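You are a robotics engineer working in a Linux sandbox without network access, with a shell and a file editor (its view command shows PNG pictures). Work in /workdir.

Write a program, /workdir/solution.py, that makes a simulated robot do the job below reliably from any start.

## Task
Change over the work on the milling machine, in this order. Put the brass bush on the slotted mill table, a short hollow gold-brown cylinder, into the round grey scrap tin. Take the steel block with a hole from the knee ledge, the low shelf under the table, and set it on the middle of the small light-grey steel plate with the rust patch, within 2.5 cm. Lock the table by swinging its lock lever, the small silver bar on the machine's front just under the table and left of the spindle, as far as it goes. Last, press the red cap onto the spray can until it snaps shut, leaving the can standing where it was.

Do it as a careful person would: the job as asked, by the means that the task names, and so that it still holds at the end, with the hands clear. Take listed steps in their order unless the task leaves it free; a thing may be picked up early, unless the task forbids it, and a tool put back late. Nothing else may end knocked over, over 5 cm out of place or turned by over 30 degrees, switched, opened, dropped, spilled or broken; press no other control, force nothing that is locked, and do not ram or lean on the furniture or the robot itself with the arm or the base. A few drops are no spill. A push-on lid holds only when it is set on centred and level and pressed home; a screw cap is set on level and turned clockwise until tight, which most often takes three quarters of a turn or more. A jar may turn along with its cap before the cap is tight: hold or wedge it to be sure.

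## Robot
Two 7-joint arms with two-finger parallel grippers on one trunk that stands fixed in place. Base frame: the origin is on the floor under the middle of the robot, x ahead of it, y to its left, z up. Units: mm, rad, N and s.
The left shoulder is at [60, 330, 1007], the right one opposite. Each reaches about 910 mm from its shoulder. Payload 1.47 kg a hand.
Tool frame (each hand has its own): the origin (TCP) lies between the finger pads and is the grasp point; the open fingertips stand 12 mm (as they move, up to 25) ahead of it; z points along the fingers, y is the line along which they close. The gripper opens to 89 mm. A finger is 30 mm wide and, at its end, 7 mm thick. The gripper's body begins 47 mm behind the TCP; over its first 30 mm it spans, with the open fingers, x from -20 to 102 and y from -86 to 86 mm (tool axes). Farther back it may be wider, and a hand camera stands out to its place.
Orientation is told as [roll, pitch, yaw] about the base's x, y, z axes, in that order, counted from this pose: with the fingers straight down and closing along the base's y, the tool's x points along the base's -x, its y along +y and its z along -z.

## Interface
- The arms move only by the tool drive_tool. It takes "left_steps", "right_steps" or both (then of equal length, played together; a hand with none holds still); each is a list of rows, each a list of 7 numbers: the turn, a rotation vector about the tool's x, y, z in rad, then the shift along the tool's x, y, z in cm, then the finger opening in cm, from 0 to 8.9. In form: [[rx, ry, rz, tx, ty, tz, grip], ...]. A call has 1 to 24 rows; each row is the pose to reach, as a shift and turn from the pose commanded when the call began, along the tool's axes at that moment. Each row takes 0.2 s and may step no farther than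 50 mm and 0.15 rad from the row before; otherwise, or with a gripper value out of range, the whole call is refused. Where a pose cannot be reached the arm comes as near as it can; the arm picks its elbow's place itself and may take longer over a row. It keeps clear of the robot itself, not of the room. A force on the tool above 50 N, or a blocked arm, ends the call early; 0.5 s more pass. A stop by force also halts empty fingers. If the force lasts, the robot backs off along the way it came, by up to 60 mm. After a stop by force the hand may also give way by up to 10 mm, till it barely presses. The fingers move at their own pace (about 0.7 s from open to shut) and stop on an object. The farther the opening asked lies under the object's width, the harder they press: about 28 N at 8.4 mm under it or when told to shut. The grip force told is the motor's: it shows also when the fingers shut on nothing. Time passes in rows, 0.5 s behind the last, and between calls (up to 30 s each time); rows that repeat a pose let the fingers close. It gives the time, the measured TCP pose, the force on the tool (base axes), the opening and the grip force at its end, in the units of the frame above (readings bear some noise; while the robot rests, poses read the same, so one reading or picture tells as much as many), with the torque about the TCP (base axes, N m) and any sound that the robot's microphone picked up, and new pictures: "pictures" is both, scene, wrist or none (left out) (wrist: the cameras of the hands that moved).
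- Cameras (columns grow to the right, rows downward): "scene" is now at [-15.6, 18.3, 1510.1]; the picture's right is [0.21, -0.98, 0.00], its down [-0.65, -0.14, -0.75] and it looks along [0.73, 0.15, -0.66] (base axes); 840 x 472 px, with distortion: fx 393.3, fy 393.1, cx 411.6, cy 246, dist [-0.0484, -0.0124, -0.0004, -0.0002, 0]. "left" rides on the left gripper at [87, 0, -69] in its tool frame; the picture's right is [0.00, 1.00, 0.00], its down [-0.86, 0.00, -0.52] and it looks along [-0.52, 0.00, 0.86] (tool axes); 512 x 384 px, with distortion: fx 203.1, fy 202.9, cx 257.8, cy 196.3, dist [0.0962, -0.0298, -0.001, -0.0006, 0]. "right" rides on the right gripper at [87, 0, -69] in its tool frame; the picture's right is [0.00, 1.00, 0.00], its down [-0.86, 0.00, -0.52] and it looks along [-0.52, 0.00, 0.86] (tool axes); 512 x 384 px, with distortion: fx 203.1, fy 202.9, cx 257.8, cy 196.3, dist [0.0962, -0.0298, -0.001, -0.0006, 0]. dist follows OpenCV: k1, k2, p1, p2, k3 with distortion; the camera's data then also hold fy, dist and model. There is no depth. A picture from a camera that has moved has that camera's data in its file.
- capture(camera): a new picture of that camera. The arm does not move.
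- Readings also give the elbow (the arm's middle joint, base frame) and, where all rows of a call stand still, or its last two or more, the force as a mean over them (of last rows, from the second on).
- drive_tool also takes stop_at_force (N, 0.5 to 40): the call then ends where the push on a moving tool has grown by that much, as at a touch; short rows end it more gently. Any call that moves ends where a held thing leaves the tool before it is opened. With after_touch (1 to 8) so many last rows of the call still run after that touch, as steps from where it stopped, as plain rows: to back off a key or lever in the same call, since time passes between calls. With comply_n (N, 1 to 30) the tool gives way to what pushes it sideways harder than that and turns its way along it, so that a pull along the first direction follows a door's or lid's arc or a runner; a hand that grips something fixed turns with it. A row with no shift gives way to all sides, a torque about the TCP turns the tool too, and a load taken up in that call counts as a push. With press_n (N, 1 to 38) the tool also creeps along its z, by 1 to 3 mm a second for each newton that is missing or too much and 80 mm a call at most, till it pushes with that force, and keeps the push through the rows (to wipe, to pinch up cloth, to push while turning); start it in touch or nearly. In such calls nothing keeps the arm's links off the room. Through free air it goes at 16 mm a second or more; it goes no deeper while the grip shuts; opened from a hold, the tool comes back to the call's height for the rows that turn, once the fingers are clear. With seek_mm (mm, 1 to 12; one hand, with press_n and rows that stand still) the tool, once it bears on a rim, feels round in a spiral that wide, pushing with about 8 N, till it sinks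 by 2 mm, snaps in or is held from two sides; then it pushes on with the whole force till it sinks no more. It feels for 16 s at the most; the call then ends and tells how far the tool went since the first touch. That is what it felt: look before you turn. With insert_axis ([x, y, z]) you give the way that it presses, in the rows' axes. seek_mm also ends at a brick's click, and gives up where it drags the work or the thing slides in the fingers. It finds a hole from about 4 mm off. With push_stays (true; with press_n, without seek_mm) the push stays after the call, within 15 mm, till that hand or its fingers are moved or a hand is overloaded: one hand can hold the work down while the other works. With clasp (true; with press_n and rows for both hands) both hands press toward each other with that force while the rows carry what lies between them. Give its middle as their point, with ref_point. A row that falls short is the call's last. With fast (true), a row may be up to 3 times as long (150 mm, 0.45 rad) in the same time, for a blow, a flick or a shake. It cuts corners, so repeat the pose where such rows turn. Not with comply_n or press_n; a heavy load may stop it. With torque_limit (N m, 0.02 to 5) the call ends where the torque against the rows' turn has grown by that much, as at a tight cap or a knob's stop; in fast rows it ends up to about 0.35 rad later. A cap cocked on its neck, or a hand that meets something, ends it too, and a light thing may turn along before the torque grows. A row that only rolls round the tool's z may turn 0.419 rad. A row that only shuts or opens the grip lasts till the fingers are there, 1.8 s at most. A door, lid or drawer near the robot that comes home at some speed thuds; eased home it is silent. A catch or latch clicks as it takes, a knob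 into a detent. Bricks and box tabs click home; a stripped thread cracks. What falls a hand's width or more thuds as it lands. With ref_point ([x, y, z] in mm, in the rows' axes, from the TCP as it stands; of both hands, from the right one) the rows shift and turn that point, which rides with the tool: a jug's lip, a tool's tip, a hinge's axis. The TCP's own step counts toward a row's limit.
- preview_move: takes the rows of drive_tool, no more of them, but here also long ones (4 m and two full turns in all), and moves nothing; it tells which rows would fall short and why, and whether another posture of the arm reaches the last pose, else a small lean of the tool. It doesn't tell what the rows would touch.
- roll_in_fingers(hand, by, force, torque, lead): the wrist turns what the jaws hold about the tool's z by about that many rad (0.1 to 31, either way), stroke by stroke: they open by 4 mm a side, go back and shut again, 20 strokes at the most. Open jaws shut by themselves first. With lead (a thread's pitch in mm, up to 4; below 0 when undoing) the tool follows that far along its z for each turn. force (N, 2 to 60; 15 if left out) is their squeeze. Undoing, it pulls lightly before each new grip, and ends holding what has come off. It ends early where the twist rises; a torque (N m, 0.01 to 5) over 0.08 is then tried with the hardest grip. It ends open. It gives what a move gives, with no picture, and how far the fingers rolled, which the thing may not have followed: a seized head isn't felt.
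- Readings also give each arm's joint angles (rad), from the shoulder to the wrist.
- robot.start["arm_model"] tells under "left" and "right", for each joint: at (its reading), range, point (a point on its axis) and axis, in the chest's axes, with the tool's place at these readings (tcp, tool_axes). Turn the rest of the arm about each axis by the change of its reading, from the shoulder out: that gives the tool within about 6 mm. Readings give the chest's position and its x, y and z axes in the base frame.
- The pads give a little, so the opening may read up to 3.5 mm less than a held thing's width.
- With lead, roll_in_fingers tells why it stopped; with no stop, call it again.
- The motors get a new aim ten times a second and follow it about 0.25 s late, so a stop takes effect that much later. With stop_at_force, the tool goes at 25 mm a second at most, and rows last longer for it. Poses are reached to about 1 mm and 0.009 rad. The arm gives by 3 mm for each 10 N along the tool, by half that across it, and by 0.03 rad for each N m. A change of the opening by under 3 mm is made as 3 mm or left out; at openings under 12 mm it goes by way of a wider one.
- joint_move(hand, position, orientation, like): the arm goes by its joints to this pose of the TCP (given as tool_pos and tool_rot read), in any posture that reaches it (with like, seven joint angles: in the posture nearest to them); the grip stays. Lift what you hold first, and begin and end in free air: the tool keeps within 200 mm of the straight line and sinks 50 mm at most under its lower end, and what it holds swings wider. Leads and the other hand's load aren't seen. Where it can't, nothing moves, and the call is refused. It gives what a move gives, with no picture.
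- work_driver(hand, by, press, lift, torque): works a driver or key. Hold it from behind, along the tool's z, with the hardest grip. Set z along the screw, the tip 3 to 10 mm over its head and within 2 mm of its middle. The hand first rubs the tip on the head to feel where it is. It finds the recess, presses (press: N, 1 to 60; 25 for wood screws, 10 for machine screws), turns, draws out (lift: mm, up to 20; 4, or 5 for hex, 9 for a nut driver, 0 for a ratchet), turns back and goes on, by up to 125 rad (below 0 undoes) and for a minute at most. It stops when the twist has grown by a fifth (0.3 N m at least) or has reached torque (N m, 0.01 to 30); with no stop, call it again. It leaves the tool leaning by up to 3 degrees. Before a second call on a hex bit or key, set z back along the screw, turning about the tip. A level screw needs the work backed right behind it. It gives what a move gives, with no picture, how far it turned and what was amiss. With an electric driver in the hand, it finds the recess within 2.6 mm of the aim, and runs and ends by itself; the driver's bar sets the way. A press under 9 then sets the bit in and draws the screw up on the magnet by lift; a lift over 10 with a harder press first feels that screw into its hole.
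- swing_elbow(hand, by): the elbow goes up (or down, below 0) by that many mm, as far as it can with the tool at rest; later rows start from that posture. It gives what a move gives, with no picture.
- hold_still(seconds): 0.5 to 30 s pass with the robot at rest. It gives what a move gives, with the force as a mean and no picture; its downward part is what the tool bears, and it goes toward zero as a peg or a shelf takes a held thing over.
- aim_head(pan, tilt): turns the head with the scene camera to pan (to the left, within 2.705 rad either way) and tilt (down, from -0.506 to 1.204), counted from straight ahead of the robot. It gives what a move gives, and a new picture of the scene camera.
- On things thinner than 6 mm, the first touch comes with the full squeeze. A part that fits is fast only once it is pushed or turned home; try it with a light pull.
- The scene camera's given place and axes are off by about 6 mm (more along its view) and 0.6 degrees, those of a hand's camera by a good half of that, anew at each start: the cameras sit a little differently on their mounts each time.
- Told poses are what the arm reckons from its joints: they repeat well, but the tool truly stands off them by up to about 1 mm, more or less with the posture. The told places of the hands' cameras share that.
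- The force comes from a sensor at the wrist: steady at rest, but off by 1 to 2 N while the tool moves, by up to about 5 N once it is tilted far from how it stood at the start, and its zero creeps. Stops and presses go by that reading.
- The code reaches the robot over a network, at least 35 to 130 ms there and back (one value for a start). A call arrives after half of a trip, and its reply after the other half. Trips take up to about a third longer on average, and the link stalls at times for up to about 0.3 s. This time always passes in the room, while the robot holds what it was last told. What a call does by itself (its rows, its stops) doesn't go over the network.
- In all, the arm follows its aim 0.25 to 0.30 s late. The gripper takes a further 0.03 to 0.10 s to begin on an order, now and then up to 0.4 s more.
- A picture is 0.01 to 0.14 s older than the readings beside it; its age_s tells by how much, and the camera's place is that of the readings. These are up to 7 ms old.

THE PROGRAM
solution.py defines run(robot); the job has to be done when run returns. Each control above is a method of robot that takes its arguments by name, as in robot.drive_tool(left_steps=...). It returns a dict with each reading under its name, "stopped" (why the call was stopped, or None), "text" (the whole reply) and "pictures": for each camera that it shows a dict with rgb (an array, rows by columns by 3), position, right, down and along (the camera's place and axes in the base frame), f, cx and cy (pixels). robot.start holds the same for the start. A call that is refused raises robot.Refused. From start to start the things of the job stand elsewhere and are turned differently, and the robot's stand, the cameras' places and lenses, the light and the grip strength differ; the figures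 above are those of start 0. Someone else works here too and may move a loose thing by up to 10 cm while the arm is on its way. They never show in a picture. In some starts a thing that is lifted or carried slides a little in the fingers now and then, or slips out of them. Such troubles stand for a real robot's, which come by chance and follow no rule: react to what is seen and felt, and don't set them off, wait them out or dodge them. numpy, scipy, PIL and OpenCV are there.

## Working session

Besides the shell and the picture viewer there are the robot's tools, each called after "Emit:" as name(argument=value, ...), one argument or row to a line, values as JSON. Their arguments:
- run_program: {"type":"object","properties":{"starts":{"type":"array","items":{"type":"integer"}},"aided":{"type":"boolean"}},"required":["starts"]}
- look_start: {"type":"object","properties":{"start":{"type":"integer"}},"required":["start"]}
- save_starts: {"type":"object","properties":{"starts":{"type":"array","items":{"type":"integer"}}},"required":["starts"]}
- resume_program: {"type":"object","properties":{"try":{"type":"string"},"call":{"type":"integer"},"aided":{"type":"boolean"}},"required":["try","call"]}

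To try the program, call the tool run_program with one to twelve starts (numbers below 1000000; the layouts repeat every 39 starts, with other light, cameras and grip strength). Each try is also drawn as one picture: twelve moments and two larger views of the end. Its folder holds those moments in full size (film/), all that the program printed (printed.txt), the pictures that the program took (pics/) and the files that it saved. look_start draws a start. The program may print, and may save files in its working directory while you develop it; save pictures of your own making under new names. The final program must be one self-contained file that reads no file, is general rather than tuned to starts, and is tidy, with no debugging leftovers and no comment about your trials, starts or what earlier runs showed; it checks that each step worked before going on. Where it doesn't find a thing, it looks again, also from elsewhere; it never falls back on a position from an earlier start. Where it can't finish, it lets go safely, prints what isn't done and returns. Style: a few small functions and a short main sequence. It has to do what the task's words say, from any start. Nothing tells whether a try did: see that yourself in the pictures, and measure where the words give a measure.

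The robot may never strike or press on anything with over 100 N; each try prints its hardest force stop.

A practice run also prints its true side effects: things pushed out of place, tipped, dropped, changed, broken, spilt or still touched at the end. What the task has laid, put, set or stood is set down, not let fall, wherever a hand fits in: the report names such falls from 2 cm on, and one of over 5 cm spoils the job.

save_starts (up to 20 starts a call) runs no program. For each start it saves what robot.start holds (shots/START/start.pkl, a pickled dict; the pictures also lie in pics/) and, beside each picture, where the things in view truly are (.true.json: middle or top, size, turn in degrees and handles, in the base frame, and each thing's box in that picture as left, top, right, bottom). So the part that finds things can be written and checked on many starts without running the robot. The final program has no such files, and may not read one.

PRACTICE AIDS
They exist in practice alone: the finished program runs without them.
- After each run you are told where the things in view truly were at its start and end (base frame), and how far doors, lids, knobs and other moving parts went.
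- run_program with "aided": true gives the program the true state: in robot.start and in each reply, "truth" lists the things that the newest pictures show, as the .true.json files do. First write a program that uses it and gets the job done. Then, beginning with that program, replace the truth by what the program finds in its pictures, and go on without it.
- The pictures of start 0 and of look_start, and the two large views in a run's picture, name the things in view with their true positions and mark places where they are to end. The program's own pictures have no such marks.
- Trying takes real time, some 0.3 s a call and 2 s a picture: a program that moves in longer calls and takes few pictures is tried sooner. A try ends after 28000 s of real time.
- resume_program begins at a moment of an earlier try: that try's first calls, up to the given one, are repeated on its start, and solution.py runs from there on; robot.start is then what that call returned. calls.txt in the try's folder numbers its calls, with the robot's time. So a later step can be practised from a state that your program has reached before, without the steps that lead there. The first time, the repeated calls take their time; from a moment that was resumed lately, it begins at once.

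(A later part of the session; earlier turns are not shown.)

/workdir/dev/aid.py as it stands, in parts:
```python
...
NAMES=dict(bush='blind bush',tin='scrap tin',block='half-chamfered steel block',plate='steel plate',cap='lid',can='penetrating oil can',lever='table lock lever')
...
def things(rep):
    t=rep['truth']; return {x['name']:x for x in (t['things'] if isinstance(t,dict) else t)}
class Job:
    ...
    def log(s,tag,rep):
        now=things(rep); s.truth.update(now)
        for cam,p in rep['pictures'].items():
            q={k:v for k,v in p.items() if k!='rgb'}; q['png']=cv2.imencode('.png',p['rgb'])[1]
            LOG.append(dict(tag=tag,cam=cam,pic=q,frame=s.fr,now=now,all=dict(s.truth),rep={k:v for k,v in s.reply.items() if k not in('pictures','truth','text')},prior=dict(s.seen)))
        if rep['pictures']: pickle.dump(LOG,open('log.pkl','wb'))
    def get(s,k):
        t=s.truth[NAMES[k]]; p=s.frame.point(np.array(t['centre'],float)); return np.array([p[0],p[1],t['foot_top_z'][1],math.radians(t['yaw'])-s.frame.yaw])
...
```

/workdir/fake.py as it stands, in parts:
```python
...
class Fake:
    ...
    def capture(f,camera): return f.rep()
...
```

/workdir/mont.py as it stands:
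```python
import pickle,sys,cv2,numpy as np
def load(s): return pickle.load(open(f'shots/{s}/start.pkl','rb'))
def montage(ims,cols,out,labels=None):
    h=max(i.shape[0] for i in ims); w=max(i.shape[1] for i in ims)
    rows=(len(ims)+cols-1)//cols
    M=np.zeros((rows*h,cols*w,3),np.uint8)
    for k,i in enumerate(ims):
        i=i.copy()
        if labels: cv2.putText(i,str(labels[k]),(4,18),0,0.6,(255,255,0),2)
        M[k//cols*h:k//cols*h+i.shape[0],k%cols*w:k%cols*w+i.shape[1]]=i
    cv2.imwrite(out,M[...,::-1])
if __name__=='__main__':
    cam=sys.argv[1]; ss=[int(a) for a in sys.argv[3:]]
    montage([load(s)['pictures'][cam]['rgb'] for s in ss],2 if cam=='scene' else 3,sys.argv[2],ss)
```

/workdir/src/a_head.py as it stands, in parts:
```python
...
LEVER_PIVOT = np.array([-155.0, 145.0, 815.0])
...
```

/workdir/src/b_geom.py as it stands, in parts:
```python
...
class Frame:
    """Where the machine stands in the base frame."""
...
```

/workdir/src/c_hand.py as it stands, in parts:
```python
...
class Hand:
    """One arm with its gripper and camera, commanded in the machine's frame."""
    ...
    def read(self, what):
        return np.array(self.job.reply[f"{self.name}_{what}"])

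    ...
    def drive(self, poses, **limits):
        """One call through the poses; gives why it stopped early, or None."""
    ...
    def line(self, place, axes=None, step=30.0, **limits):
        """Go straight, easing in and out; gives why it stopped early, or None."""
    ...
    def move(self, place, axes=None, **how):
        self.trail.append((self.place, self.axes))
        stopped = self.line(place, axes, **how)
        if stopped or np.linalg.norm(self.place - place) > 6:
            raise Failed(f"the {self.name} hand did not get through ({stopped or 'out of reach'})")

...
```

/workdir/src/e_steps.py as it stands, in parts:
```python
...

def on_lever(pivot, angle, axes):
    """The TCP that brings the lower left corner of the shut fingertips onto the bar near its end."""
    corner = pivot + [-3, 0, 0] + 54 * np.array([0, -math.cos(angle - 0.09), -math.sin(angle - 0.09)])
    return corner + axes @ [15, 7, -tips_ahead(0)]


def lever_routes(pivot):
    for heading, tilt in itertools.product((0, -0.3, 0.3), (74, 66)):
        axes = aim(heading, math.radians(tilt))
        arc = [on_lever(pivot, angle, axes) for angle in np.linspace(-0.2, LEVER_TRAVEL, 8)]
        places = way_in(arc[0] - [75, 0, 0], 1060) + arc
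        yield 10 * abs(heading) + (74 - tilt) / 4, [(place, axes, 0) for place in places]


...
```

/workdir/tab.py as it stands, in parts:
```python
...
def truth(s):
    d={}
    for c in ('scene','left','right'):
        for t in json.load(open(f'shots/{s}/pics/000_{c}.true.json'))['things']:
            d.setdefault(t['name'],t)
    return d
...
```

Emit:
run_program(
  starts=[1,2,3,4,7,20],
  aided=true,
)

```text
start 1: the program ran to its end; ended at 177 s after 118 calls; force stops 1, the hardest at 51 N; side effects: none; picture: runs/010_start1/film.png
truly, at the start (base frame, mm): blind bush middle [665.0, 233.0, 978.0], turned -90.0 degrees; scrap tin middle [589.0, 386.0, 970.0], turned -102.0 degrees; half-chamfered steel block middle [519.0, 174.0, 746.0], turned -45.0 degrees; steel plate middle [665.0, 233.0, 948.0], turned -90.0 degrees; table lock lever middle [570.0, 165.0, 815.0], turned to 0.0 degrees (shut 0.0, open 70.0); penetrating oil can middle [746.0, -201.0, 1021.0], turned 77.0 degrees; mains switch middle [558.0, -25.0, 1422.0], turned to 90.0 degrees (shut 0.0, open 90.0); quill lock lever middle [693.0, -98.0, 1332.0], turned to 0.0 degrees (shut 0.0, open 80.0); lid middle [605.0, -130.0, 963.0], turned -90.0 degrees; spindle middle [725.0, 30.0, 1168.0], turned to 0.0 degrees (shut 0.0, open 360.0); quill middle [725.0, 30.0, 1292.0], slid to -0.0 (shut 0.0, open 60.0)
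truly, at the end (base frame, mm): blind bush middle [590.0, 386.0, 974.0], turned -74.0 degrees; scrap tin middle [589.0, 386.0, 970.0], turned -102.0 degrees; half-chamfered steel block middle [665.0, 234.0, 974.0], turned -47.0 degrees; steel plate middle [665.0, 233.0, 948.0], turned -90.0 degrees; table lock lever middle [570.0, 172.0, 806.0], turned to 70.0 degrees (shut 0.0, open 70.0); penetrating oil can middle [744.0, -202.0, 1021.0], turned 77.0 degrees
truly, parts that move: table lock lever turns from 0 (shut) to 70 (open) degrees: 0 at the start, 0 to 70 on the way, 70 at the end; mains switch turns from 0 (shut) to 90 (open) degrees: 90 at the start, 90 to 90 on the way, 90 at the end; quill lock lever turns from 0 (shut) to 80 (open) degrees: 0 at the start, 0 to 0 on the way, 0 at the end; spindle turns from 0 (shut) to 360 (open) degrees: 0 at the start, 0 to 0 on the way, 0 at the end; quill slides from 0 (shut) to 60 (open) mm: -0 at the start, -0 to -0 on the way, -0 at the end; left table handwheel turns from 0 (shut) to 360 (open) degrees: 0 at the start, 0 to 0 on the way, 0 at the end; mill table slides from -60 (shut) to 60 (open) mm: 0 at the start, 0 to 0 on the way, 0 at the end; saddle slides from -20 (shut) to 40 (open) mm: 0 at the start, 0 to 0 on the way, 0 at the end
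left held bush [-0.4  1.2 -0.7] tilt 0 w 41.3
left held bush [-0.3  1.5 -0.2] tilt 1 w 41.3
right held block [ 0.2 -0.7  0.2] tilt 0 w 42.0
right held block [ 0.6  0.7 -0.2] tilt 0 w 42.0
look block [-206.   144.   764.    -0.8] [-6.00e+01  2.04e+02  9.92e+02 -8.00e-01] 0 t 87.5
right lever 0.0
right lever 70.0
right held cap [1.7 0.  0.2] tilt 0 w 59.5
right held cap [ 2.6 -0.8 -0.3] tilt 0 w 59.5
look cap [-120.  -160.   985.    -1.6] [  19.  -232.  1116.    -1.7] 0 t 171.8
All done.

start 2: the program ran to its end; ended at 172 s after 117 calls; force stops 0; side effects: none; picture: runs/010_start2/film.png
truly, at the start (base frame, mm): blind bush middle [665.0, 253.0, 978.0], turned -90.0 degrees; scrap tin middle [714.0, 394.0, 970.0], turned -170.0 degrees; half-chamfered steel block middle [492.0, 165.0, 746.0], turned -76.0 degrees; steel plate middle [665.0, 253.0, 948.0], turned -90.0 degrees; table lock lever middle [570.0, 165.0, 815.0], turned to 0.0 degrees (shut 0.0, open 70.0); penetrating oil can middle [642.0, -286.0, 1021.0], turned -100.0 degrees; mains switch middle [558.0, -25.0, 1422.0], turned to 90.0 degrees (shut 0.0, open 90.0); speed dial middle [558.0, -25.0, 1475.0], turned to 0.0 degrees (shut -50.0, open 50.0); quill lock lever middle [693.0, -98.0, 1332.0], turned to 0.0 degrees (shut 0.0, open 80.0); quill middle [725.0, 30.0, 1292.0], slid to -0.0 (shut 0.0, open 60.0); spindle middle [725.0, 30.0, 1168.0], turned to 0.0 degrees (shut 0.0, open 360.0); lid middle [605.0, -130.0, 963.0], turned -90.0 degrees
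truly, at the end (base frame, mm): blind bush middle [714.0, 395.0, 974.0], turned -77.0 degrees; scrap tin middle [714.0, 394.0, 970.0], turned -170.0 degrees; half-chamfered steel block middle [664.0, 253.0, 974.0], turned -97.0 degrees; steel plate middle [665.0, 253.0, 948.0], turned -90.0 degrees; table lock lever middle [570.0, 172.0, 806.0], turned to 70.0 degrees (shut 0.0, open 70.0); penetrating oil can middle [642.0, -286.0, 1021.0], turned -99.0 degrees; raw steel block middle [285.0, -840.0, 922.0], turned -98.0 degrees
truly, parts that move: table lock lever turns from 0 (shut) to 70 (open) degrees: 0 at the start, 0 to 70 on the way, 70 at the end; mains switch turns from 0 (shut) to 90 (open) degrees: 90 at the start, 90 to 90 on the way, 90 at the end; speed dial turns from -50 (shut) to 50 (open) degrees: 0 at the start, 0 to 0 on the way, 0 at the end; quill lock lever turns from 0 (shut) to 80 (open) degrees: 0 at the start, 0 to 0 on the way, 0 at the end; quill slides from 0 (shut) to 60 (open) mm: -0 at the start, -0 to -0 on the way, -0 at the end; spindle turns from 0 (shut) to 360 (open) degrees: 0 at the start, 0 to 0 on the way, 0 at the end; left table handwheel turns from 0 (shut) to 360 (open) degrees: 0 at the start, 0 to 0 on the way, 0 at the end; mill table slides from -60 (shut) to 60 (open) mm: 0 at the start, 0 to 0 on the way, 0 at the end
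left held bush [-0.5 -0.5  0.5] tilt 0 w 41.6
left held bush [-0.1 -0.   0.6] tilt 0 w 41.6
left held block [ 0.1 -0.5 -1. ] tilt 0 w 42.0
left held block [-0.1 -0.4 -0.5] tilt 0 w 42.0
look block [-233.   135.   764.    -1.3] [-61.  223.  992.   -1.7] 0 t 86.3
right lever 0.0
right lever 70.0
right held cap [ 1.6  1.5 -0.6] tilt 0 w 59.7
right held cap [ 1.1  1.8 -0.5] tilt 0 w 59.7
look cap [-120.  -160.   985.    -1.6] [ -83.  -316.  1116.    -1.8] 0 t 168.2
All done.

start 3: the program ran to its end; ended at 185 s after 122 calls; force stops 0; side effects: none; picture: runs/010_start3/film.png
truly, at the start (base frame, mm): blind bush middle [615.0, 296.0, 978.0], turned -90.0 degrees; scrap tin middle [595.0, 444.0, 970.0], turned -90.0 degrees; half-chamfered steel block middle [475.0, 221.0, 746.0], turned 58.0 degrees; steel plate middle [615.0, 296.0, 948.0], turned -90.0 degrees; table lock lever middle [520.0, 215.0, 815.0], turned to 0.0 degrees (shut 0.0, open 70.0); penetrating oil can middle [661.0, -236.0, 1021.0], turned -113.0 degrees; quill lock lever middle [643.0, -48.0, 1332.0], turned to 0.0 degrees (shut 0.0, open 80.0); lid middle [555.0, -80.0, 963.0], turned -90.0 degrees; quill middle [675.0, 80.0, 1292.0], slid to -0.0 (shut 0.0, open 60.0); spindle middle [675.0, 80.0, 1168.0], turned to 0.0 degrees (shut 0.0, open 360.0)
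truly, at the end (base frame, mm): blind bush middle [595.0, 445.0, 974.0], turned -75.0 degrees; scrap tin middle [595.0, 444.0, 970.0], turned -90.0 degrees; half-chamfered steel block middle [615.0, 296.0, 974.0], turned 49.0 degrees; steel plate middle [615.0, 296.0, 948.0], turned -90.0 degrees; table lock lever middle [520.0, 222.0, 806.0], turned to 70.0 degrees (shut 0.0, open 70.0); penetrating oil can middle [661.0, -236.0, 1021.0], turned -113.0 degrees
truly, parts that move: table lock lever turns from 0 (shut) to 70 (open) degrees: 0 at the start, 0 to 70 on the way, 70 at the end; quill lock lever turns from 0 (shut) to 80 (open) degrees: 0 at the start, 0 to 0 on the way, 0 at the end; quill slides from 0 (shut) to 60 (open) mm: -0 at the start, -0 to -0 on the way, -0 at the end; spindle turns from 0 (shut) to 360 (open) degrees: 0 at the start, 0 to 0 on the way, 0 at the end; left table handwheel turns from 0 (shut) to 360 (open) degrees: 0 at the start, 0 to 0 on the way, 0 at the end; mill table slides from -60 (shut) to 60 (open) mm: 0 at the start, 0 to 0 on the way, 0 at the end; saddle slides from -20 (shut) to 40 (open) mm: 0 at the start, 0 to 0 on the way, 0 at the end; orange air gun trigger turns from 0 (shut) to 14 (open) degrees: -0 at the start, -0 to -0 on the way, -0 at the end
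left held bush [-0.4 -0.4  0.2] tilt 0 w 42.0
left held bush [-0.4  0.2  0.5] tilt 0 w 42.0
right held block [ 1.1 -0.1  0.5] tilt 0 w 42.0
right held block [ 1.5 -0.3  0.6] tilt 0 w 42.0
look block [-200.  141.  764.    1.] [-6.00e+01  2.16e+02  9.92e+02  9.00e-01] 0 t 92.0
right lever 0.0
right lever 70.0
right held cap [1.  0.5 1.5] tilt 1 w 59.5
right held cap [0.6 0.1 0.8] tilt 0 w 59.1
look cap [-120.  -160.   985.    -1.6] [ -14.  -316.  1116.    -1.9] 0 t 178.7
All done.

start 4: the program ran to its end; ended at 173 s after 116 calls; force stops 0; side effects: none; picture: runs/010_start4/film.png
truly, at the start (base frame, mm): blind bush middle [715.0, 247.0, 978.0], turned -90.0 degrees; scrap tin middle [795.0, 377.0, 970.0], turned 18.0 degrees; half-chamfered steel block middle [542.0, 165.0, 746.0], turned -76.0 degrees; steel plate middle [715.0, 247.0, 948.0], turned -90.0 degrees; table lock lever middle [620.0, 165.0, 815.0], turned to 0.0 degrees (shut 0.0, open 70.0); penetrating oil can middle [666.0, -289.0, 1021.0], turned -159.0 degrees; mains switch middle [608.0, -25.0, 1422.0], turned to 90.0 degrees (shut 0.0, open 90.0); speed dial middle [608.0, -25.0, 1475.0], turned to 0.0 degrees (shut -50.0, open 50.0); quill lock lever middle [743.0, -98.0, 1332.0], turned to 0.0 degrees (shut 0.0, open 80.0); lid middle [655.0, -130.0, 963.0], turned -90.0 degrees
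truly, at the end (base frame, mm): blind bush middle [795.0, 375.0, 974.0], turned -73.0 degrees; scrap tin middle [795.0, 376.0, 970.0], turned 18.0 degrees; half-chamfered steel block middle [716.0, 247.0, 974.0], turned -97.0 degrees; steel plate middle [715.0, 247.0, 948.0], turned -90.0 degrees; table lock lever middle [620.0, 172.0, 806.0], turned to 70.0 degrees (shut 0.0, open 70.0); penetrating oil can middle [666.0, -289.0, 1021.0], turned -159.0 degrees
truly, parts that move: table lock lever turns from 0 (shut) to 70 (open) degrees: 0 at the start, 0 to 70 on the way, 70 at the end; mains switch turns from 0 (shut) to 90 (open) degrees: 90 at the start, 90 to 90 on the way, 90 at the end; speed dial turns from -50 (shut) to 50 (open) degrees: 0 at the start, 0 to 0 on the way, 0 at the end; quill lock lever turns from 0 (shut) to 80 (open) degrees: 0 at the start, 0 to 0 on the way, 0 at the end; left table handwheel turns from 0 (shut) to 360 (open) degrees: 0 at the start, 0 to 0 on the way, 0 at the end; spindle turns from 0 (shut) to 360 (open) degrees: 0 at the start, 0 to 0 on the way, 0 at the end; mill table slides from -60 (shut) to 60 (open) mm: 0 at the start, 0 to 0 on the way, 0 at the end; quill slides from 0 (shut) to 60 (open) mm: -0 at the start, -0 to -0 on the way, -0 at the end
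left held bush [-0.  -0.2  0.6] tilt 0 w 41.7
left held bush [ 0.4 -0.4  0.4] tilt 1 w 41.7
left held block [-2.5 -0.4  3.1] tilt 5 w 42.0
left held block [-2.8  0.2  3.1] tilt 6 w 42.0
look block [-233.   135.   764.    -1.3] [-59.  217.  992.   -1.7] 0 t 82.7
right lever 0.0
right lever 70.0
right held cap [ 0.8 -0.2 -0.3] tilt 1 w 59.1
right held cap [ 1.  -0.8 -0.7] tilt 0 w 59.1
look cap [-120.  -160.   985.    -1.6] [-109.  -319.  1116.    -1.8] 0 t 167.2
All done.

start 7: the program ran to its end; ended at 229 s after 173 calls; force stops 0; side effects: none; picture: runs/010_start7/film.png
truly, at the start (base frame, mm): blind bush middle [608.0, -311.0, 978.0], turned -135.0 degrees; scrap tin middle [733.0, -246.0, 970.0], turned -157.0 degrees; half-chamfered steel block middle [498.0, -260.0, 746.0], turned 143.0 degrees; steel plate middle [608.0, -311.0, 948.0], turned -135.0 degrees; table lock lever middle [555.0, -322.0, 815.0], turned to 0.0 degrees (shut 0.0, open 70.0); penetrating oil can middle [367.0, -755.0, 1021.0], turned 83.0 degrees; mains switch middle [413.0, -448.0, 1422.0], turned to 90.0 degrees (shut 0.0, open 90.0); speed dial middle [413.0, -448.0, 1475.0], turned to 0.0 degrees (shut -50.0, open 50.0); quill middle [569.0, -527.0, 1292.0], slid to -0.0 (shut 0.0, open 60.0); spindle middle [569.0, -527.0, 1168.0], turned to 0.0 degrees (shut 0.0, open 360.0); lid middle [371.0, -555.0, 963.0], turned -135.0 degrees; feed lever middle [205.0, -696.0, 1587.0], turned to -0.0 degrees (shut 0.0, open 66.0)
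truly, at the end (base frame, mm): blind bush middle [733.0, -247.0, 974.0], turned -132.0 degrees; scrap tin middle [733.0, -246.0, 970.0], turned -157.0 degrees; half-chamfered steel block middle [609.0, -310.0, 974.0], turned 131.0 degrees; steel plate middle [608.0, -311.0, 948.0], turned -135.0 degrees; table lock lever middle [559.0, -318.0, 807.0], turned to 59.2 degrees (shut 0.0, open 70.0); flat file middle [287.0, -818.0, 947.0], turned -139.0 degrees; lid middle [371.0, -555.0, 963.0], turned -135.0 degrees
truly, parts that move: table lock lever turns from 0 (shut) to 70 (open) degrees: 0 at the start, 0 to 59.2 on the way, 59.2 at the end; mains switch turns from 0 (shut) to 90 (open) degrees: 90 at the start, 90 to 90 on the way, 90 at the end; speed dial turns from -50 (shut) to 50 (open) degrees: 0 at the start, 0 to 0 on the way, 0 at the end; quill slides from 0 (shut) to 60 (open) mm: -0 at the start, -0 to -0 on the way, -0 at the end; spindle turns from 0 (shut) to 360 (open) degrees: 0 at the start, 0 to 0 on the way, 0 at the end; feed lever turns from 0 (shut) to 66 (open) degrees: -0 at the start, -0 to -0 on the way, -0 at the end; quill lock lever turns from 0 (shut) to 80 (open) degrees: 0 at the start, 0 to 0 on the way, 0 at the end; saddle lock lever turns from 0 (shut) to 70 (open) degrees: 0 at the start, 0 to 0 on the way, 0 at the end
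look bush [-125.3  180.4 1001.    -1.6] [-154.3  171.2 1001.    -1.6] 0 t 25.9
right held bush [-1.1 -0.3 -0. ] tilt 0 w 42.0
right held bush [-0.7 -0.2 -1.5] tilt 0 w 42.0
set_block: it found no way there; nothing moved
left held block [ 0.7 -0.6 -0.6] tilt 0 w 42.0
left held block [ 1.5  0.1 -0.7] tilt 0 w 42.0
look block [-239.1  138.6  764.     3.3] [-125.3  181.8  992.     3.1] 0 t 97.3
left lever 0.0
left lever 57.8
lock_table: the lever is short of its stop
left lever 57.8
left lever 58.5
lock_table: the lever is short of its stop
left lever 58.5
lock_table: the left hand did not get through (out of reach)
left lever 59.1
lock_table: the left hand did not get through (out of reach)
Not done: lock the table; cap onto the can

start 20: the program ran to its end; ended at 235 s after 171 calls; force stops 0; side effects: none; picture: runs/010_start20/film.png
truly, at the start (base frame, mm): blind bush middle [643.0, -298.0, 978.0], turned -135.0 degrees; scrap tin middle [825.0, -264.0, 970.0], turned -48.0 degrees; half-chamfered steel block middle [465.0, -231.0, 746.0], turned -121.0 degrees; steel plate middle [643.0, -298.0, 948.0], turned -135.0 degrees; table lock lever middle [520.0, -286.0, 815.0], turned to 0.0 degrees (shut 0.0, open 70.0); penetrating oil can middle [298.0, -620.0, 1021.0], turned -94.0 degrees; mains switch middle [377.0, -412.0, 1422.0], turned to 90.0 degrees (shut 0.0, open 90.0); quill middle [534.0, -491.0, 1292.0], slid to -0.0 (shut 0.0, open 60.0); spindle middle [534.0, -491.0, 1168.0], turned to 0.0 degrees (shut 0.0, open 360.0); lid middle [336.0, -520.0, 963.0], turned -135.0 degrees
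truly, at the end (base frame, mm): blind bush middle [824.0, -264.0, 974.0], turned -133.0 degrees; scrap tin middle [824.0, -264.0, 970.0], turned -48.0 degrees; half-chamfered steel block middle [643.0, -298.0, 974.0], turned -137.0 degrees; steel plate middle [643.0, -298.0, 948.0], turned -135.0 degrees; table lock lever middle [524.0, -283.0, 807.0], turned to 60.5 degrees (shut 0.0, open 70.0); penetrating oil can middle [298.0, -620.0, 1021.0], turned -94.0 degrees; flat file middle [252.0, -783.0, 947.0], turned -139.0 degrees; lid middle [336.0, -520.0, 963.0], turned -135.0 degrees
truly, parts that move: table lock lever turns from 0 (shut) to 70 (open) degrees: 0 at the start, 0 to 60.5 on the way, 60.5 at the end; mains switch turns from 0 (shut) to 90 (open) degrees: 90 at the start, 90 to 90 on the way, 90 at the end; quill slides from 0 (shut) to 60 (open) mm: -0 at the start, -0 to -0 on the way, -0 at the end; spindle turns from 0 (shut) to 360 (open) degrees: 0 at the start, 0 to 0 on the way, 0 at the end; quill lock lever turns from 0 (shut) to 80 (open) degrees: 0 at the start, 0 to 0 on the way, 0 at the end; saddle lock lever turns from 0 (shut) to 70 (open) degrees: 0 at the start, 0 to 0 on the way, 0 at the end; right table handwheel turns from 0 (shut) to 360 (open) degrees: 0 at the start, 0 to 0 on the way, 0 at the end; mill table slides from -60 (shut) to 60 (open) mm: 0 at the start, 0 to 0 on the way, 0 at the end
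right held bush [1.2 1.2 0.5] tilt 0 w 41.9
right held bush [0.  1.6 0.1] tilt 0 w 41.9
set_block: it found no way there; nothing moved
left held block [-0.  -0.4  0.4] tilt 0 w 41.9
left held block [ 0.2 -0.7 -0.2] tilt 0 w 41.9
look block [-232.8  135.1  764.    -1.3] [-59.5 213.6 992.   -1.6] 0 t 102.4
left lever 0.0
left lever 60.4
lock_table: the lever is short of its stop
left lever 60.4
left lever 60.4
lock_table: the lever is short of its stop
left lever 60.4
left lever 60.4
lock_table: the lever is short of its stop
left lever 60.4
left lever 60.5
lock_table: the lever is short of its stop
Not done: lock the table; cap onto the can
```

```bash
cd /workdir; grep -n "" runs/010_start20/calls.txt | sed -n '25,95p' | cut -d: -f2- | cut -c1-80 | paste - - - ; python - <<'E'
import pickle,cv2,numpy as np
from mont import montage
L=pickle.load(open('runs/010_start20/log.pkl','rb'))+pickle.load(open('runs/010_start7/log.pkl','rb'))
for l in L:
    if l['tag']=='lever': print(l['rep']['clock'],l['rep']['left_tool_pos'],l['rep']['left_tool_rot'],l['rep']['left_joint angles'])
S=[l for l in L if l['cam']=='scene' and l['tag']=='survey']
montage([cv2.imdecode(l['pic']['png'],1) for l in S],2,'v/a.png')
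E
```

```text
25 42.5 s capture	26 42.6 s capture	27 43.7 s drive_tool
28 48.5 s drive_tool	29 50.2 s drive_tool	30 52.3 s drive_tool
31 52.5 s capture	32 52.6 s capture	33 53.7 s drive_tool
34 55.8 s joint_move	35 58.4 s joint_move	36 60.2 s drive_tool
37 61.9 s joint_move	38 63.7 s joint_move	39 65.5 s joint_move
40 67.2 s joint_move	41 68.3 s aim_head	42 71.5 s joint_move
43 73.2 s joint_move	44 74.9 s drive_tool	45 78.2 s drive_tool
46 79.1 s drive_tool	47 79.2 s capture	48 80.5 s drive_tool
49 83.8 s drive_tool	50 85.5 s drive_tool	51 86.4 s drive_tool
52 87.2 s drive_tool	53 90.8 s drive_tool	54 90.9 s capture
55 93.2 s drive_tool	56 93.3 s capture	57 93.5 s capture
58 95.0 s drive_tool	59 98.4 s drive_tool	60 100.3 s drive_tool
61 102.4 s drive_tool	62 102.5 s capture	63 102.7 s capture
64 103.8 s drive_tool	65 105.6 s joint_move	66 107.1 s joint_move
67 109.0 s drive_tool	68 111.9 s drive_tool	69 112.8 s drive_tool
70 112.9 s capture	71 116.7 s drive_tool	72 117.7 s drive_tool
73 118.5 s drive_tool	74 119.4 s drive_tool	75 120.3 s drive_tool
76 121.2 s drive_tool	77 122.1 s drive_tool	78 123.0 s drive_tool
79 123.9 s drive_tool	80 124.8 s drive_tool	81 125.7 s drive_tool
82 126.6 s drive_tool	83 128.0 s drive_tool	84 128.9 s drive_tool
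85 130.0 s drive_tool	86 131.7 s drive_tool	87 131.8 s capture
88 132.8 s drive_tool	89 135.8 s drive_tool	90 137.0 s joint_move
91 138.5 s drive_tool	92 141.4 s drive_tool	93 142.3 s drive_tool
94 142.4 s capture	95 146.1 s drive_tool	
112.8 [419.7, -246.9, 851.4] [-0.012, 1.29, 2.046] [0.859, 0.871, 0.131, 2.011, -0.124, -1.014, -0.073]
131.7 [419.7, -247.0, 851.3] [0.014, 1.293, 2.066] [0.864, 0.874, 0.122, 2.007, -0.136, -1.018, -0.056]
142.3 [419.7, -246.9, 851.8] [-0.014, 1.288, 2.047] [0.874, 0.867, 0.115, 2.011, -0.117, -1.012, -0.063]
162.6 [422.4, -245.5, 853.5] [-0.019, 1.291, 2.045] [0.857, 0.867, 0.133, 2.011, -0.117, -1.014, -0.077]
173.2 [419.7, -246.1, 851.5] [0.011, 1.293, 2.067] [0.862, 0.873, 0.124, 2.011, -0.131, -1.019, -0.059]
193.6 [423.0, -246.4, 852.7] [-0.023, 1.291, 2.042] [0.873, 0.871, 0.112, 2.004, -0.12, -1.012, -0.061]
204.2 [420.4, -246.5, 851.9] [-0.03, 1.291, 2.028] [0.871, 0.871, 0.113, 2.009, -0.129, -1.018, -0.063]
224.8 [423.4, -245.6, 853.6] [-0.033, 1.287, 2.039] [0.862, 0.866, 0.129, 2.011, -0.105, -1.007, -0.084]
107.6 [452.1, -287.6, 852.2] [0.0, 1.29, 2.36] [1.648, 1.133, -0.731, 1.801, 0.305, -0.728, 0.545]
125.4 [451.0, -288.6, 851.9] [0.009, 1.29, 2.363] [1.641, 1.127, -0.719, 1.799, 0.305, -0.731, 0.536]
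135.5 [451.3, -287.8, 851.5] [-0.002, 1.291, 2.356] [1.635, 1.126, -0.71, 1.798, 0.314, -0.735, 0.52]
156.1 [451.9, -288.2, 851.4] [0.007, 1.291, 2.363] [1.628, 1.126, -0.705, 1.796, 0.314, -0.737, 0.517]
166.2 [452.0, -287.5, 851.7] [0.005, 1.292, 2.362] [1.642, 1.134, -0.728, 1.799, 0.302, -0.733, 0.546]
198.0 [451.5, -287.7, 851.9] [-0.004, 1.291, 2.356] [1.649, 1.134, -0.731, 1.801, 0.311, -0.728, 0.543]
```

View /workdir/runs/010_start20/film.png

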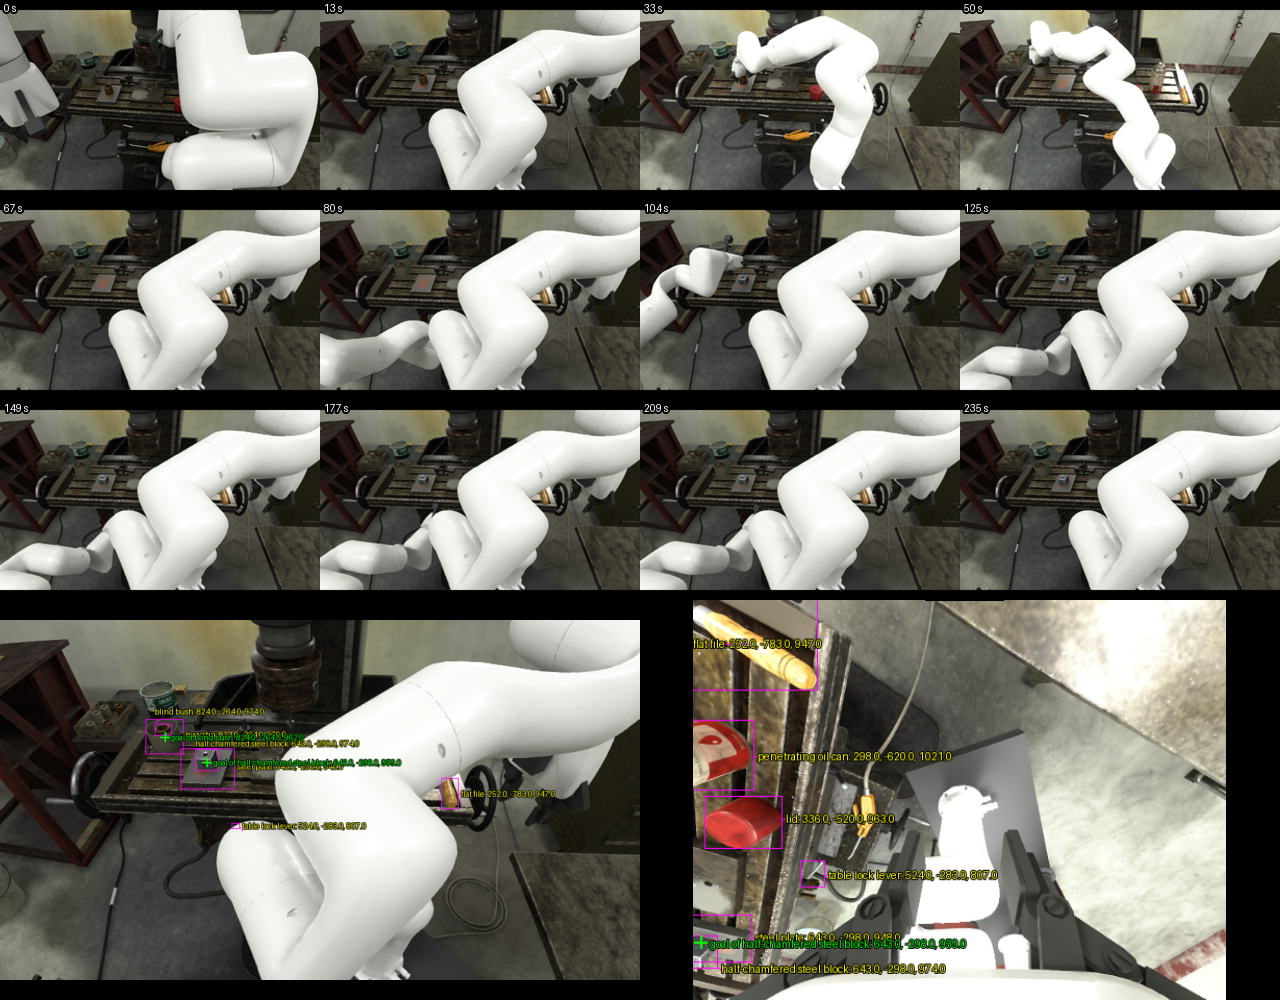

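```bash
cd /workdir; cat > dev/res.py <<'E'

def resumed(robot,trydir,hand=None,opening=None):
    st=pickle.load(open('/workdir/shots/0/start.pkl','rb')); robot.start.setdefault('arm_model',st['arm_model'])
    L=pickle.load(open(f'/workdir/runs/{trydir}/log.pkl','rb')); j=Job.__new__(Job)
    j.robot=robot; j.reply=robot.start; j.fr=L[0]['frame']; j.frame=Frame(*j.fr); j.hands=[Hand(j,n) for n in('left','right')]
    l=[l for l in L if l['rep']['clock']<=robot.start['clock']+.01][-1]; j.truth=l['all']; j.seen=l['prior']
    for h in j.hands:
        h.parked=h.name!=hand
        if h.name==hand: h.opening=opening; mine=h
    return j,mine
def show(h,tag,*ks):
    j=h.job; r=j.reply
    print(tag,np.round(h.place,1),'F',np.round(h.force,1),'M',r[h.name+'_moment'],'w',r[h.name+'_gripper_width'],(r['stopped'] or '')[:18],h.heard,end=' ')
    if ks:
        j.truth.update(things(j.robot.capture(camera=h.name)))
        for k in ks: t=j.truth[NAMES[k]]; print(k,[t[a] for a in('centre','tilt','now') if t.get(a) is not None][-1 if k=='lever' else 0:],end=' ')
    print()
E
cat > dev/x1.py <<'E'
def run(robot):
    j,h=resumed(robot,'010_start20','left',0); axes=h.axes; pivot=LEVER_PIVOT
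    h.move(on_lever(pivot, -0.2, axes), axes, stop_at_force=8)
    for angle in [*np.arange(0, 0.9, 0.2), *np.arange(0.9, 1.6, 0.04)]:
        st=h.line(on_lever(pivot, angle, axes), axes); show(h,'%.2f %s'%(angle,on_lever(pivot,angle,axes).round()),'lever')
        if st or np.linalg.norm(h.force)>45: break
    print(robot.start.keys(), j.reply['text'])
E
cat src/a_head.py src/b_geom.py src/c_hand.py dev/aid.py src/e_steps.py dev/res.py dev/x1.py > solution.py
```

```text
(no output)
```

Emit:
resume_program(
  try="010_start20",
  call=70,
  aided=true,
)

```text
start 20: the program ran to its end; ended at 132 s after 25 calls; force stops 0; side effects: table lock is still touched; picture: runs/011_start20/film.png
truly, at the start (base frame, mm): blind bush middle [643.0, -298.0, 978.0], turned -135.0 degrees; scrap tin middle [825.0, -264.0, 970.0], turned -48.0 degrees; half-chamfered steel block middle [465.0, -231.0, 746.0], turned -121.0 degrees; steel plate middle [643.0, -298.0, 948.0], turned -135.0 degrees; table lock lever middle [520.0, -286.0, 815.0], turned to 0.0 degrees (shut 0.0, open 70.0); penetrating oil can middle [298.0, -620.0, 1021.0], turned -94.0 degrees; mains switch middle [377.0, -412.0, 1422.0], turned to 90.0 degrees (shut 0.0, open 90.0); quill middle [534.0, -491.0, 1292.0], slid to -0.0 (shut 0.0, open 60.0); spindle middle [534.0, -491.0, 1168.0], turned to 0.0 degrees (shut 0.0, open 360.0); lid middle [336.0, -520.0, 963.0], turned -135.0 degrees
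truly, at the end (base frame, mm): blind bush middle [824.0, -264.0, 974.0], turned -133.0 degrees; scrap tin middle [824.0, -264.0, 970.0], turned -48.0 degrees; half-chamfered steel block middle [643.0, -298.0, 974.0], turned -136.0 degrees; steel plate middle [643.0, -298.0, 948.0], turned -135.0 degrees; table lock lever middle [524.0, -283.0, 807.0], turned to 60.2 degrees (shut 0.0, open 70.0); penetrating oil can middle [298.0, -620.0, 1021.0], turned -94.0 degrees; orange air gun trigger middle [341.0, -389.0, 738.0], turned to -0.0 degrees (shut 0.0, open 14.0); air blow gun middle [354.0, -356.0, 739.0], turned -139.0 degrees; saddle middle [524.0, -488.0, 806.0], slid to 0.0 (shut -20.0, open 40.0); mill table middle [533.0, -456.0, 911.0], slid to 0.0 (shut -60.0, open 60.0); cross feed handwheel middle [306.0, -268.0, 645.0], turned to 0.0 degrees (shut 0.0, open 360.0); saddle lock lever middle [277.0, -520.0, 805.0], turned to 0.0 degrees (shut 0.0, open 70.0); lid middle [336.0, -520.0, 963.0], turned -135.0 degrees; flat file middle [252.0, -783.0, 947.0], turned -139.0 degrees; spindle middle [534.0, -491.0, 1168.0], turned to 0.0 degrees (shut 0.0, open 360.0)
truly, parts that move: table lock lever turns from 0 (shut) to 70 (open) degrees: 0 at the start, 0 to 60.2 on the way, 60.2 at the end; mains switch turns from 0 (shut) to 90 (open) degrees: 90 at the start, 90 to 90 on the way, 90 at the end; quill slides from 0 (shut) to 60 (open) mm: -0 at the start, -0 to -0 on the way, -0 at the end; spindle turns from 0 (shut) to 360 (open) degrees: 0 at the start, 0 to 0 on the way, 0 at the end; saddle lock lever turns from 0 (shut) to 70 (open) degrees: 0 at the start, 0 to 0 on the way, 0 at the end; right table handwheel turns from 0 (shut) to 360 (open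) degrees: 0 at the start, 0 to 0 on the way, 0 at the end; mill table slides from -60 (shut) to 60 (open) mm: 0 at the start, 0 to 0 on the way, 0 at the end; orange air gun trigger turns from 0 (shut) to 14 (open) degrees: -0 at the start, -0 to -0 on the way, -0 at the end
 91.4  820.8] F [ 3.  -2.5  3.4] M [-0.11, -0.05, -0.03] w 0.0   lever [17.2] 
0.60 [-178.   97.  810.] [-178.5   95.6  809.4] F [ 1.8 -3.2  3.6] M [-0.11, -0.07, -0.01] w 0.0   lever [30.7] 
0.80 [-178.  103.  801.] [-179.2  102.4  799.6] F [ 2.3 -4.   2.4] M [-0.13, 0.0, -0.11] w 0.0   lever [43.8] 
0.90 [-178.  107.  797.] [-179.3  103.4  798.8] F [ 0.6 -6.4  4.5] M [-0.15, 0.01, -0.12] w 0.0   lever [44.9] 
0.94 [-178.  108.  796.] [-179.6  105.1  796.9] F [-1.1 -9.8  5.6] M [-0.16, 0.02, -0.1] w 0.0   lever [47.5] 
0.98 [-178.  110.  794.] [-179.5  106.   796.2] F [ -6.  -13.1   9.3] M [-0.06, 0.01, -0.15] w 0.0   lever [49.3] 
1.02 [-178.  112.  793.] [-179.3  107.2  794.9] F [ -7.1 -16.8  11.4] M [-0.05, 0.01, -0.26] w 0.0   lever [51.3] 
1.06 [-178.  113.  792.] [-179.5  108.7  793.3] F [ -9.5 -21.3  12.5] M [-0.1, -0.02, -0.29] w 0.0   lever [54.1] 
1.10 [-178.  115.  790.] [-179.3  110.5  792.4] F [-11.5 -25.7  15.7] M [0.0, 0.04, -0.33] w 0.0   lever [57.2] 
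1.14 [-178.  117.  789.] [-180.   112.8  791.1] F [-0.6 -0.1  0.9] M [0.05, 0.02, -0.05] w 0.0 stopped in row 1 (  lever [60.2] 
dict_keys(['stopped', 'text', 'clock', 'left_tool_pos', 'left_tool_rot', 'left_ft_force', 'left_moment', 'left_gripper_width', 'left_finger_force', 'left_joint angles', 'left_elbow', 'right_tool_pos', 'right_tool_rot', 'right_ft_force', 'right_moment', 'right_gripper_width', 'right_finger_force', 'right_joint angles', 'right_elbow', 'chest position', 'chest axes', 'head pan, tilt', 'taken', 'truth', 'pictures', 'arm_model']) clock: 132.0
left_tool_pos: [486.5, -284.1, 791.1]
left_tool_rot: [0.012, 1.295, 2.056]
left_ft_force: [-0.5, 0.3, 0.9]
left_moment: [0.05, 0.02, -0.05]
left_gripper_width: 0.0
left_finger_force: 22.4
left_joint angles: [0.782, 1.18, 0.145, 1.578, -0.274, -0.887, -0.024]
left_elbow: [261.1, 120.0, 1071.1]
right_tool_pos: [1.3, -510.9, 1168.4]
right_tool_rot: [-0.003, 0.04, 1.258]
right_ft_force: [-0.2, -0.4, 0.1]
right_moment: [0.04, -0.04, 0.0]
right_gripper_width: 46.4
right_finger_force: 0.0
right_joint angles: [-1.815, -0.899, -0.03, 2.149, -0.023, 1.852, 0.042]
right_elbow: [106.0, -138.9, 1230.2]
left joints allow a turn about the tool's z of: [4.887, -5.061]
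chest position: [-0.1, -0.2, 1007.1]
chest axes: [[1.0, 0.0001, 0.0001], [-0.0001, 1.0, 0.0], [-0.0001, 0.0, 1.0]]
head pan, tilt: [-0.735, 0.82]
stops so far: 1
stopped in row 1 (left hand): the arm was blocked (hand on something outside); the commanded pose is now the measured one
```

```bash
cd /workdir; cut -c1-200 runs/011_start20/printed.txt | head -22
```

```text
0.00 [-178.   90.  841.] [-178.6   89.7  840.8] F [0.2 0.1 0.1] M [0.03, 0.01, -0.01] w 0.0   lever [0.0] 
0.20 [-178.   90.  830.] [-177.3   89.6  834.1] F [-0.1 -0.4  4. ] M [-0.03, -0.03, -0.05] w 0.0   lever [3.2] 
0.40 [-178.   93.  820.] [-177.5   91.4  820.8] F [ 3.  -2.5  3.4] M [-0.11, -0.05, -0.03] w 0.0   lever [17.2] 
0.60 [-178.   97.  810.] [-178.5   95.6  809.4] F [ 1.8 -3.2  3.6] M [-0.11, -0.07, -0.01] w 0.0   lever [30.7] 
0.80 [-178.  103.  801.] [-179.2  102.4  799.6] F [ 2.3 -4.   2.4] M [-0.13, 0.0, -0.11] w 0.0   lever [43.8] 
0.90 [-178.  107.  797.] [-179.3  103.4  798.8] F [ 0.6 -6.4  4.5] M [-0.15, 0.01, -0.12] w 0.0   lever [44.9] 
0.94 [-178.  108.  796.] [-179.6  105.1  796.9] F [-1.1 -9.8  5.6] M [-0.16, 0.02, -0.1] w 0.0   lever [47.5] 
0.98 [-178.  110.  794.] [-179.5  106.   796.2] F [ -6.  -13.1   9.3] M [-0.06, 0.01, -0.15] w 0.0   lever [49.3] 
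1.02 [-178.  112.  793.] [-179.3  107.2  794.9] F [ -7.1 -16.8  11.4] M [-0.05, 0.01, -0.26] w 0.0   lever [51.3] 
1.06 [-178.  113.  792.] [-179.5  108.7  793.3] F [ -9.5 -21.3  12.5] M [-0.1, -0.02, -0.29] w 0.0   lever [54.1] 
1.10 [-178.  115.  790.] [-179.3  110.5  792.4] F [-11.5 -25.7  15.7] M [0.0, 0.04, -0.33] w 0.0   lever [57.2] 
1.14 [-178.  117.  789.] [-180.   112.8  791.1] F [-0.6 -0.1  0.9] M [0.05, 0.02, -0.05] w 0.0 stopped in row 1 (  lever [60.2] 
dict_keys(['stopped', 'text', 'clock', 'left_tool_pos', 'left_tool_rot', 'left_ft_force', 'left_moment', 'left_gripper_width', 'left_finger_force', 'left_joint angles', 'left_elbow', 'right_tool_pos',
left_tool_pos: [486.5, -284.1, 791.1]
left_tool_rot: [0.012, 1.295, 2.056]
left_ft_force: [-0.5, 0.3, 0.9]
left_moment: [0.05, 0.02, -0.05]
left_gripper_width: 0.0
left_finger_force: 22.4
left_joint angles: [0.782, 1.18, 0.145, 1.578, -0.274, -0.887, -0.024]
left_elbow: [261.1, 120.0, 1071.1]
right_tool_pos: [1.3, -510.9, 1168.4]
```

```bash
cd /workdir; cat > dev/x1.py <<'E'
def run(robot):
    j,h=resumed(robot,'010_start20','left',0); axes=h.axes; pivot=LEVER_PIVOT
    h.move(on_lever(pivot, -0.2, axes), axes, stop_at_force=8)
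    for angle in np.arange(0, 0.9, 0.2): h.line(on_lever(pivot, angle, axes), axes)
    show(h,'pre','lever')
    for k in range(4):
        d=np.array([0,math.sin(1.0),-math.cos(1.0)])
        h.drive([(h.place,h.axes)]*10,press_n=38,insert_axis=(d@h.axes).tolist()); show(h,'press %.1f'%j.reply['clock'],'lever'); print(j.reply['text'].split('head pan')[1][25:])
    h.line(on_lever(pivot, .6, axes), axes);show(h,'back','lever'); h.line(h.place-[70,0,0])
E
cat src/a_head.py src/b_geom.py src/c_hand.py dev/aid.py src/e_steps.py dev/res.py dev/x1.py > solution.py
```

```text
(no output)
```

Emit:
resume_program(
  try="010_start20",
  call=70,
  aided=true,
)

```text
start 20: the program ran to its end; ended at 140 s after 18 calls; force stops 0; side effects: none; picture: runs/012_start20/film.png
truly, at the start (base frame, mm): blind bush middle [643.0, -298.0, 978.0], turned -135.0 degrees; scrap tin middle [825.0, -264.0, 970.0], turned -48.0 degrees; half-chamfered steel block middle [465.0, -231.0, 746.0], turned -121.0 degrees; steel plate middle [643.0, -298.0, 948.0], turned -135.0 degrees; table lock lever middle [520.0, -286.0, 815.0], turned to 0.0 degrees (shut 0.0, open 70.0); penetrating oil can middle [298.0, -620.0, 1021.0], turned -94.0 degrees; mains switch middle [377.0, -412.0, 1422.0], turned to 90.0 degrees (shut 0.0, open 90.0); quill middle [534.0, -491.0, 1292.0], slid to -0.0 (shut 0.0, open 60.0); spindle middle [534.0, -491.0, 1168.0], turned to 0.0 degrees (shut 0.0, open 360.0); lid middle [336.0, -520.0, 963.0], turned -135.0 degrees
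truly, at the end (base frame, mm): blind bush middle [824.0, -264.0, 974.0], turned -133.0 degrees; scrap tin middle [824.0, -264.0, 970.0], turned -48.0 degrees; half-chamfered steel block middle [643.0, -298.0, 974.0], turned -136.0 degrees; steel plate middle [643.0, -298.0, 948.0], turned -135.0 degrees; table lock lever middle [524.0, -282.0, 806.0], turned to 63.4 degrees (shut 0.0, open 70.0); penetrating oil can middle [298.0, -620.0, 1021.0], turned -94.0 degrees; orange air gun trigger middle [341.0, -389.0, 738.0], turned to -0.0 degrees (shut 0.0, open 14.0); air blow gun middle [354.0, -356.0, 739.0], turned -139.0 degrees; cross feed handwheel middle [306.0, -268.0, 645.0], turned to 0.0 degrees (shut 0.0, open 360.0); mill table middle [533.0, -456.0, 911.0], slid to 0.0 (shut -60.0, open 60.0); saddle middle [524.0, -488.0, 806.0], slid to 0.0 (shut -20.0, open 40.0); saddle lock lever middle [277.0, -520.0, 805.0], turned to 0.0 degrees (shut 0.0, open 70.0); lid middle [336.0, -520.0, 963.0], turned -135.0 degrees; flat file middle [252.0, -783.0, 947.0], turned -139.0 degrees; spindle middle [534.0, -491.0, 1168.0], turned to 0.0 degrees (shut 0.0, open 360.0)
truly, parts that move: table lock lever turns from 0 (shut) to 70 (open) degrees: 0 at the start, 0 to 63.4 on the way, 63.4 at the end; mains switch turns from 0 (shut) to 90 (open) degrees: 90 at the start, 90 to 90 on the way, 90 at the end; quill slides from 0 (shut) to 60 (open) mm: -0 at the start, -0 to -0 on the way, -0 at the end; spindle turns from 0 (shut) to 360 (open) degrees: 0 at the start, 0 to 0 on the way, 0 at the end; orange air gun trigger turns from 0 (shut) to 14 (open) degrees: -0 at the start, -0 to -0 on the way, -0 at the end; cross feed handwheel turns from 0 (shut)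 to 360 (open) degrees: 0 at the start, 0 to 0 on the way, 0 at the end; mill table slides from -60 (shut) to 60 (open) mm: 0 at the start, 0 to 0 on the way, 0 at the end; saddle slides from -20 (shut) to 40 (open) mm: 0 at the start, 0 to 0 on the way, 0 at the end
pre [-179.3  102.1  799.9] F [ 1.7 -4.   3.6] M [-0.13, 0.0, -0.14] w 0.0   lever [43.1] 
press 126.9 [-181.9  114.2  790.5] F [-0.4 -0.5  0.5] M [-0.03, -0.03, -0.07] w 0.0 stopped in row 10   lever [60.7] 
ops so far: 1
stopped in row 10 (left hand): the arm was blocked (hand on something outside); the commanded pose is now the measured one
press 130.3 [-183.   116.2  789.8] F [-2.2 -1.1  0.8] M [0.05, 0.0, -0.01] w 0.0 stopped in row 10   lever [61.4] 
ops so far: 2
stopped in row 10 (left hand): the arm was blocked (hand on something outside); the commanded pose is now the measured one
press 133.1 [-183.1  117.2  789. ] F [ -7.3 -31.   20.8] M [-0.28, -0.17, -0.55] w 0.0   lever [62.1] 
ops so far: 2
press 136.4 [-184.3  119.   788.6] F [-2.3 -0.9  0.7] M [0.0, -0.02, 0.02] w 0.0 stopped in row 10   lever [63.4] 
ops so far: 3
stopped in row 10 (left hand): the arm was blocked (hand on something outside); the commanded pose is now the measured one
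back [-176.8   96.8  809.1] F [0.1 0.2 0. ] M [0.01, -0.02, -0.04] w 0.0   lever [63.4]
```

```bash
cd /workdir; python - <<'E'
e=open('src/e_steps.py').read()
i=e.index('def on_lever'); j=e.index('def lever_routes')
e=e[:i]+'''def on_lever(pivot, angle, axes):
    """The TCP that has the shut fingers on the bar: from above at first, then with their side on its very end."""
    reach, overlap = np.interp(angle, (0.35, 0.65), (50, 61)), np.interp(angle, (0.65, 0.85), (0, 11))
    contact = pivot + Rotation.from_rotvec([angle, 0, 0]).apply([-14, -reach, 4.5])
    return contact - axes @ [overlap - 15, -7, 13]


'''+e[j:]
open('src/e_steps.py','w').write(e)
E
cat > dev/x1.py <<'E'
def run(robot):
    j,h=resumed(robot,'010_start20','left',0); axes=h.axes; pivot=LEVER_PIVOT
    h.move(on_lever(pivot, -0.2, axes), axes, stop_at_force=8)
    for angle in [*np.arange(0, 0.9, 0.15), *np.arange(0.9, 1.6, 0.04)]:
        st=h.line(on_lever(pivot, angle, axes), axes); show(h,'%.2f'%(angle),'lever')
        if st or np.linalg.norm(h.force)>43: break
    h.line(on_lever(pivot, .85, axes), axes);show(h,'back','lever'); h.line(h.place-[70,0,0])
E
cat src/a_head.py src/b_geom.py src/c_hand.py dev/aid.py src/e_steps.py dev/res.py dev/x1.py > solution.py
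```

```text
(no output)
```

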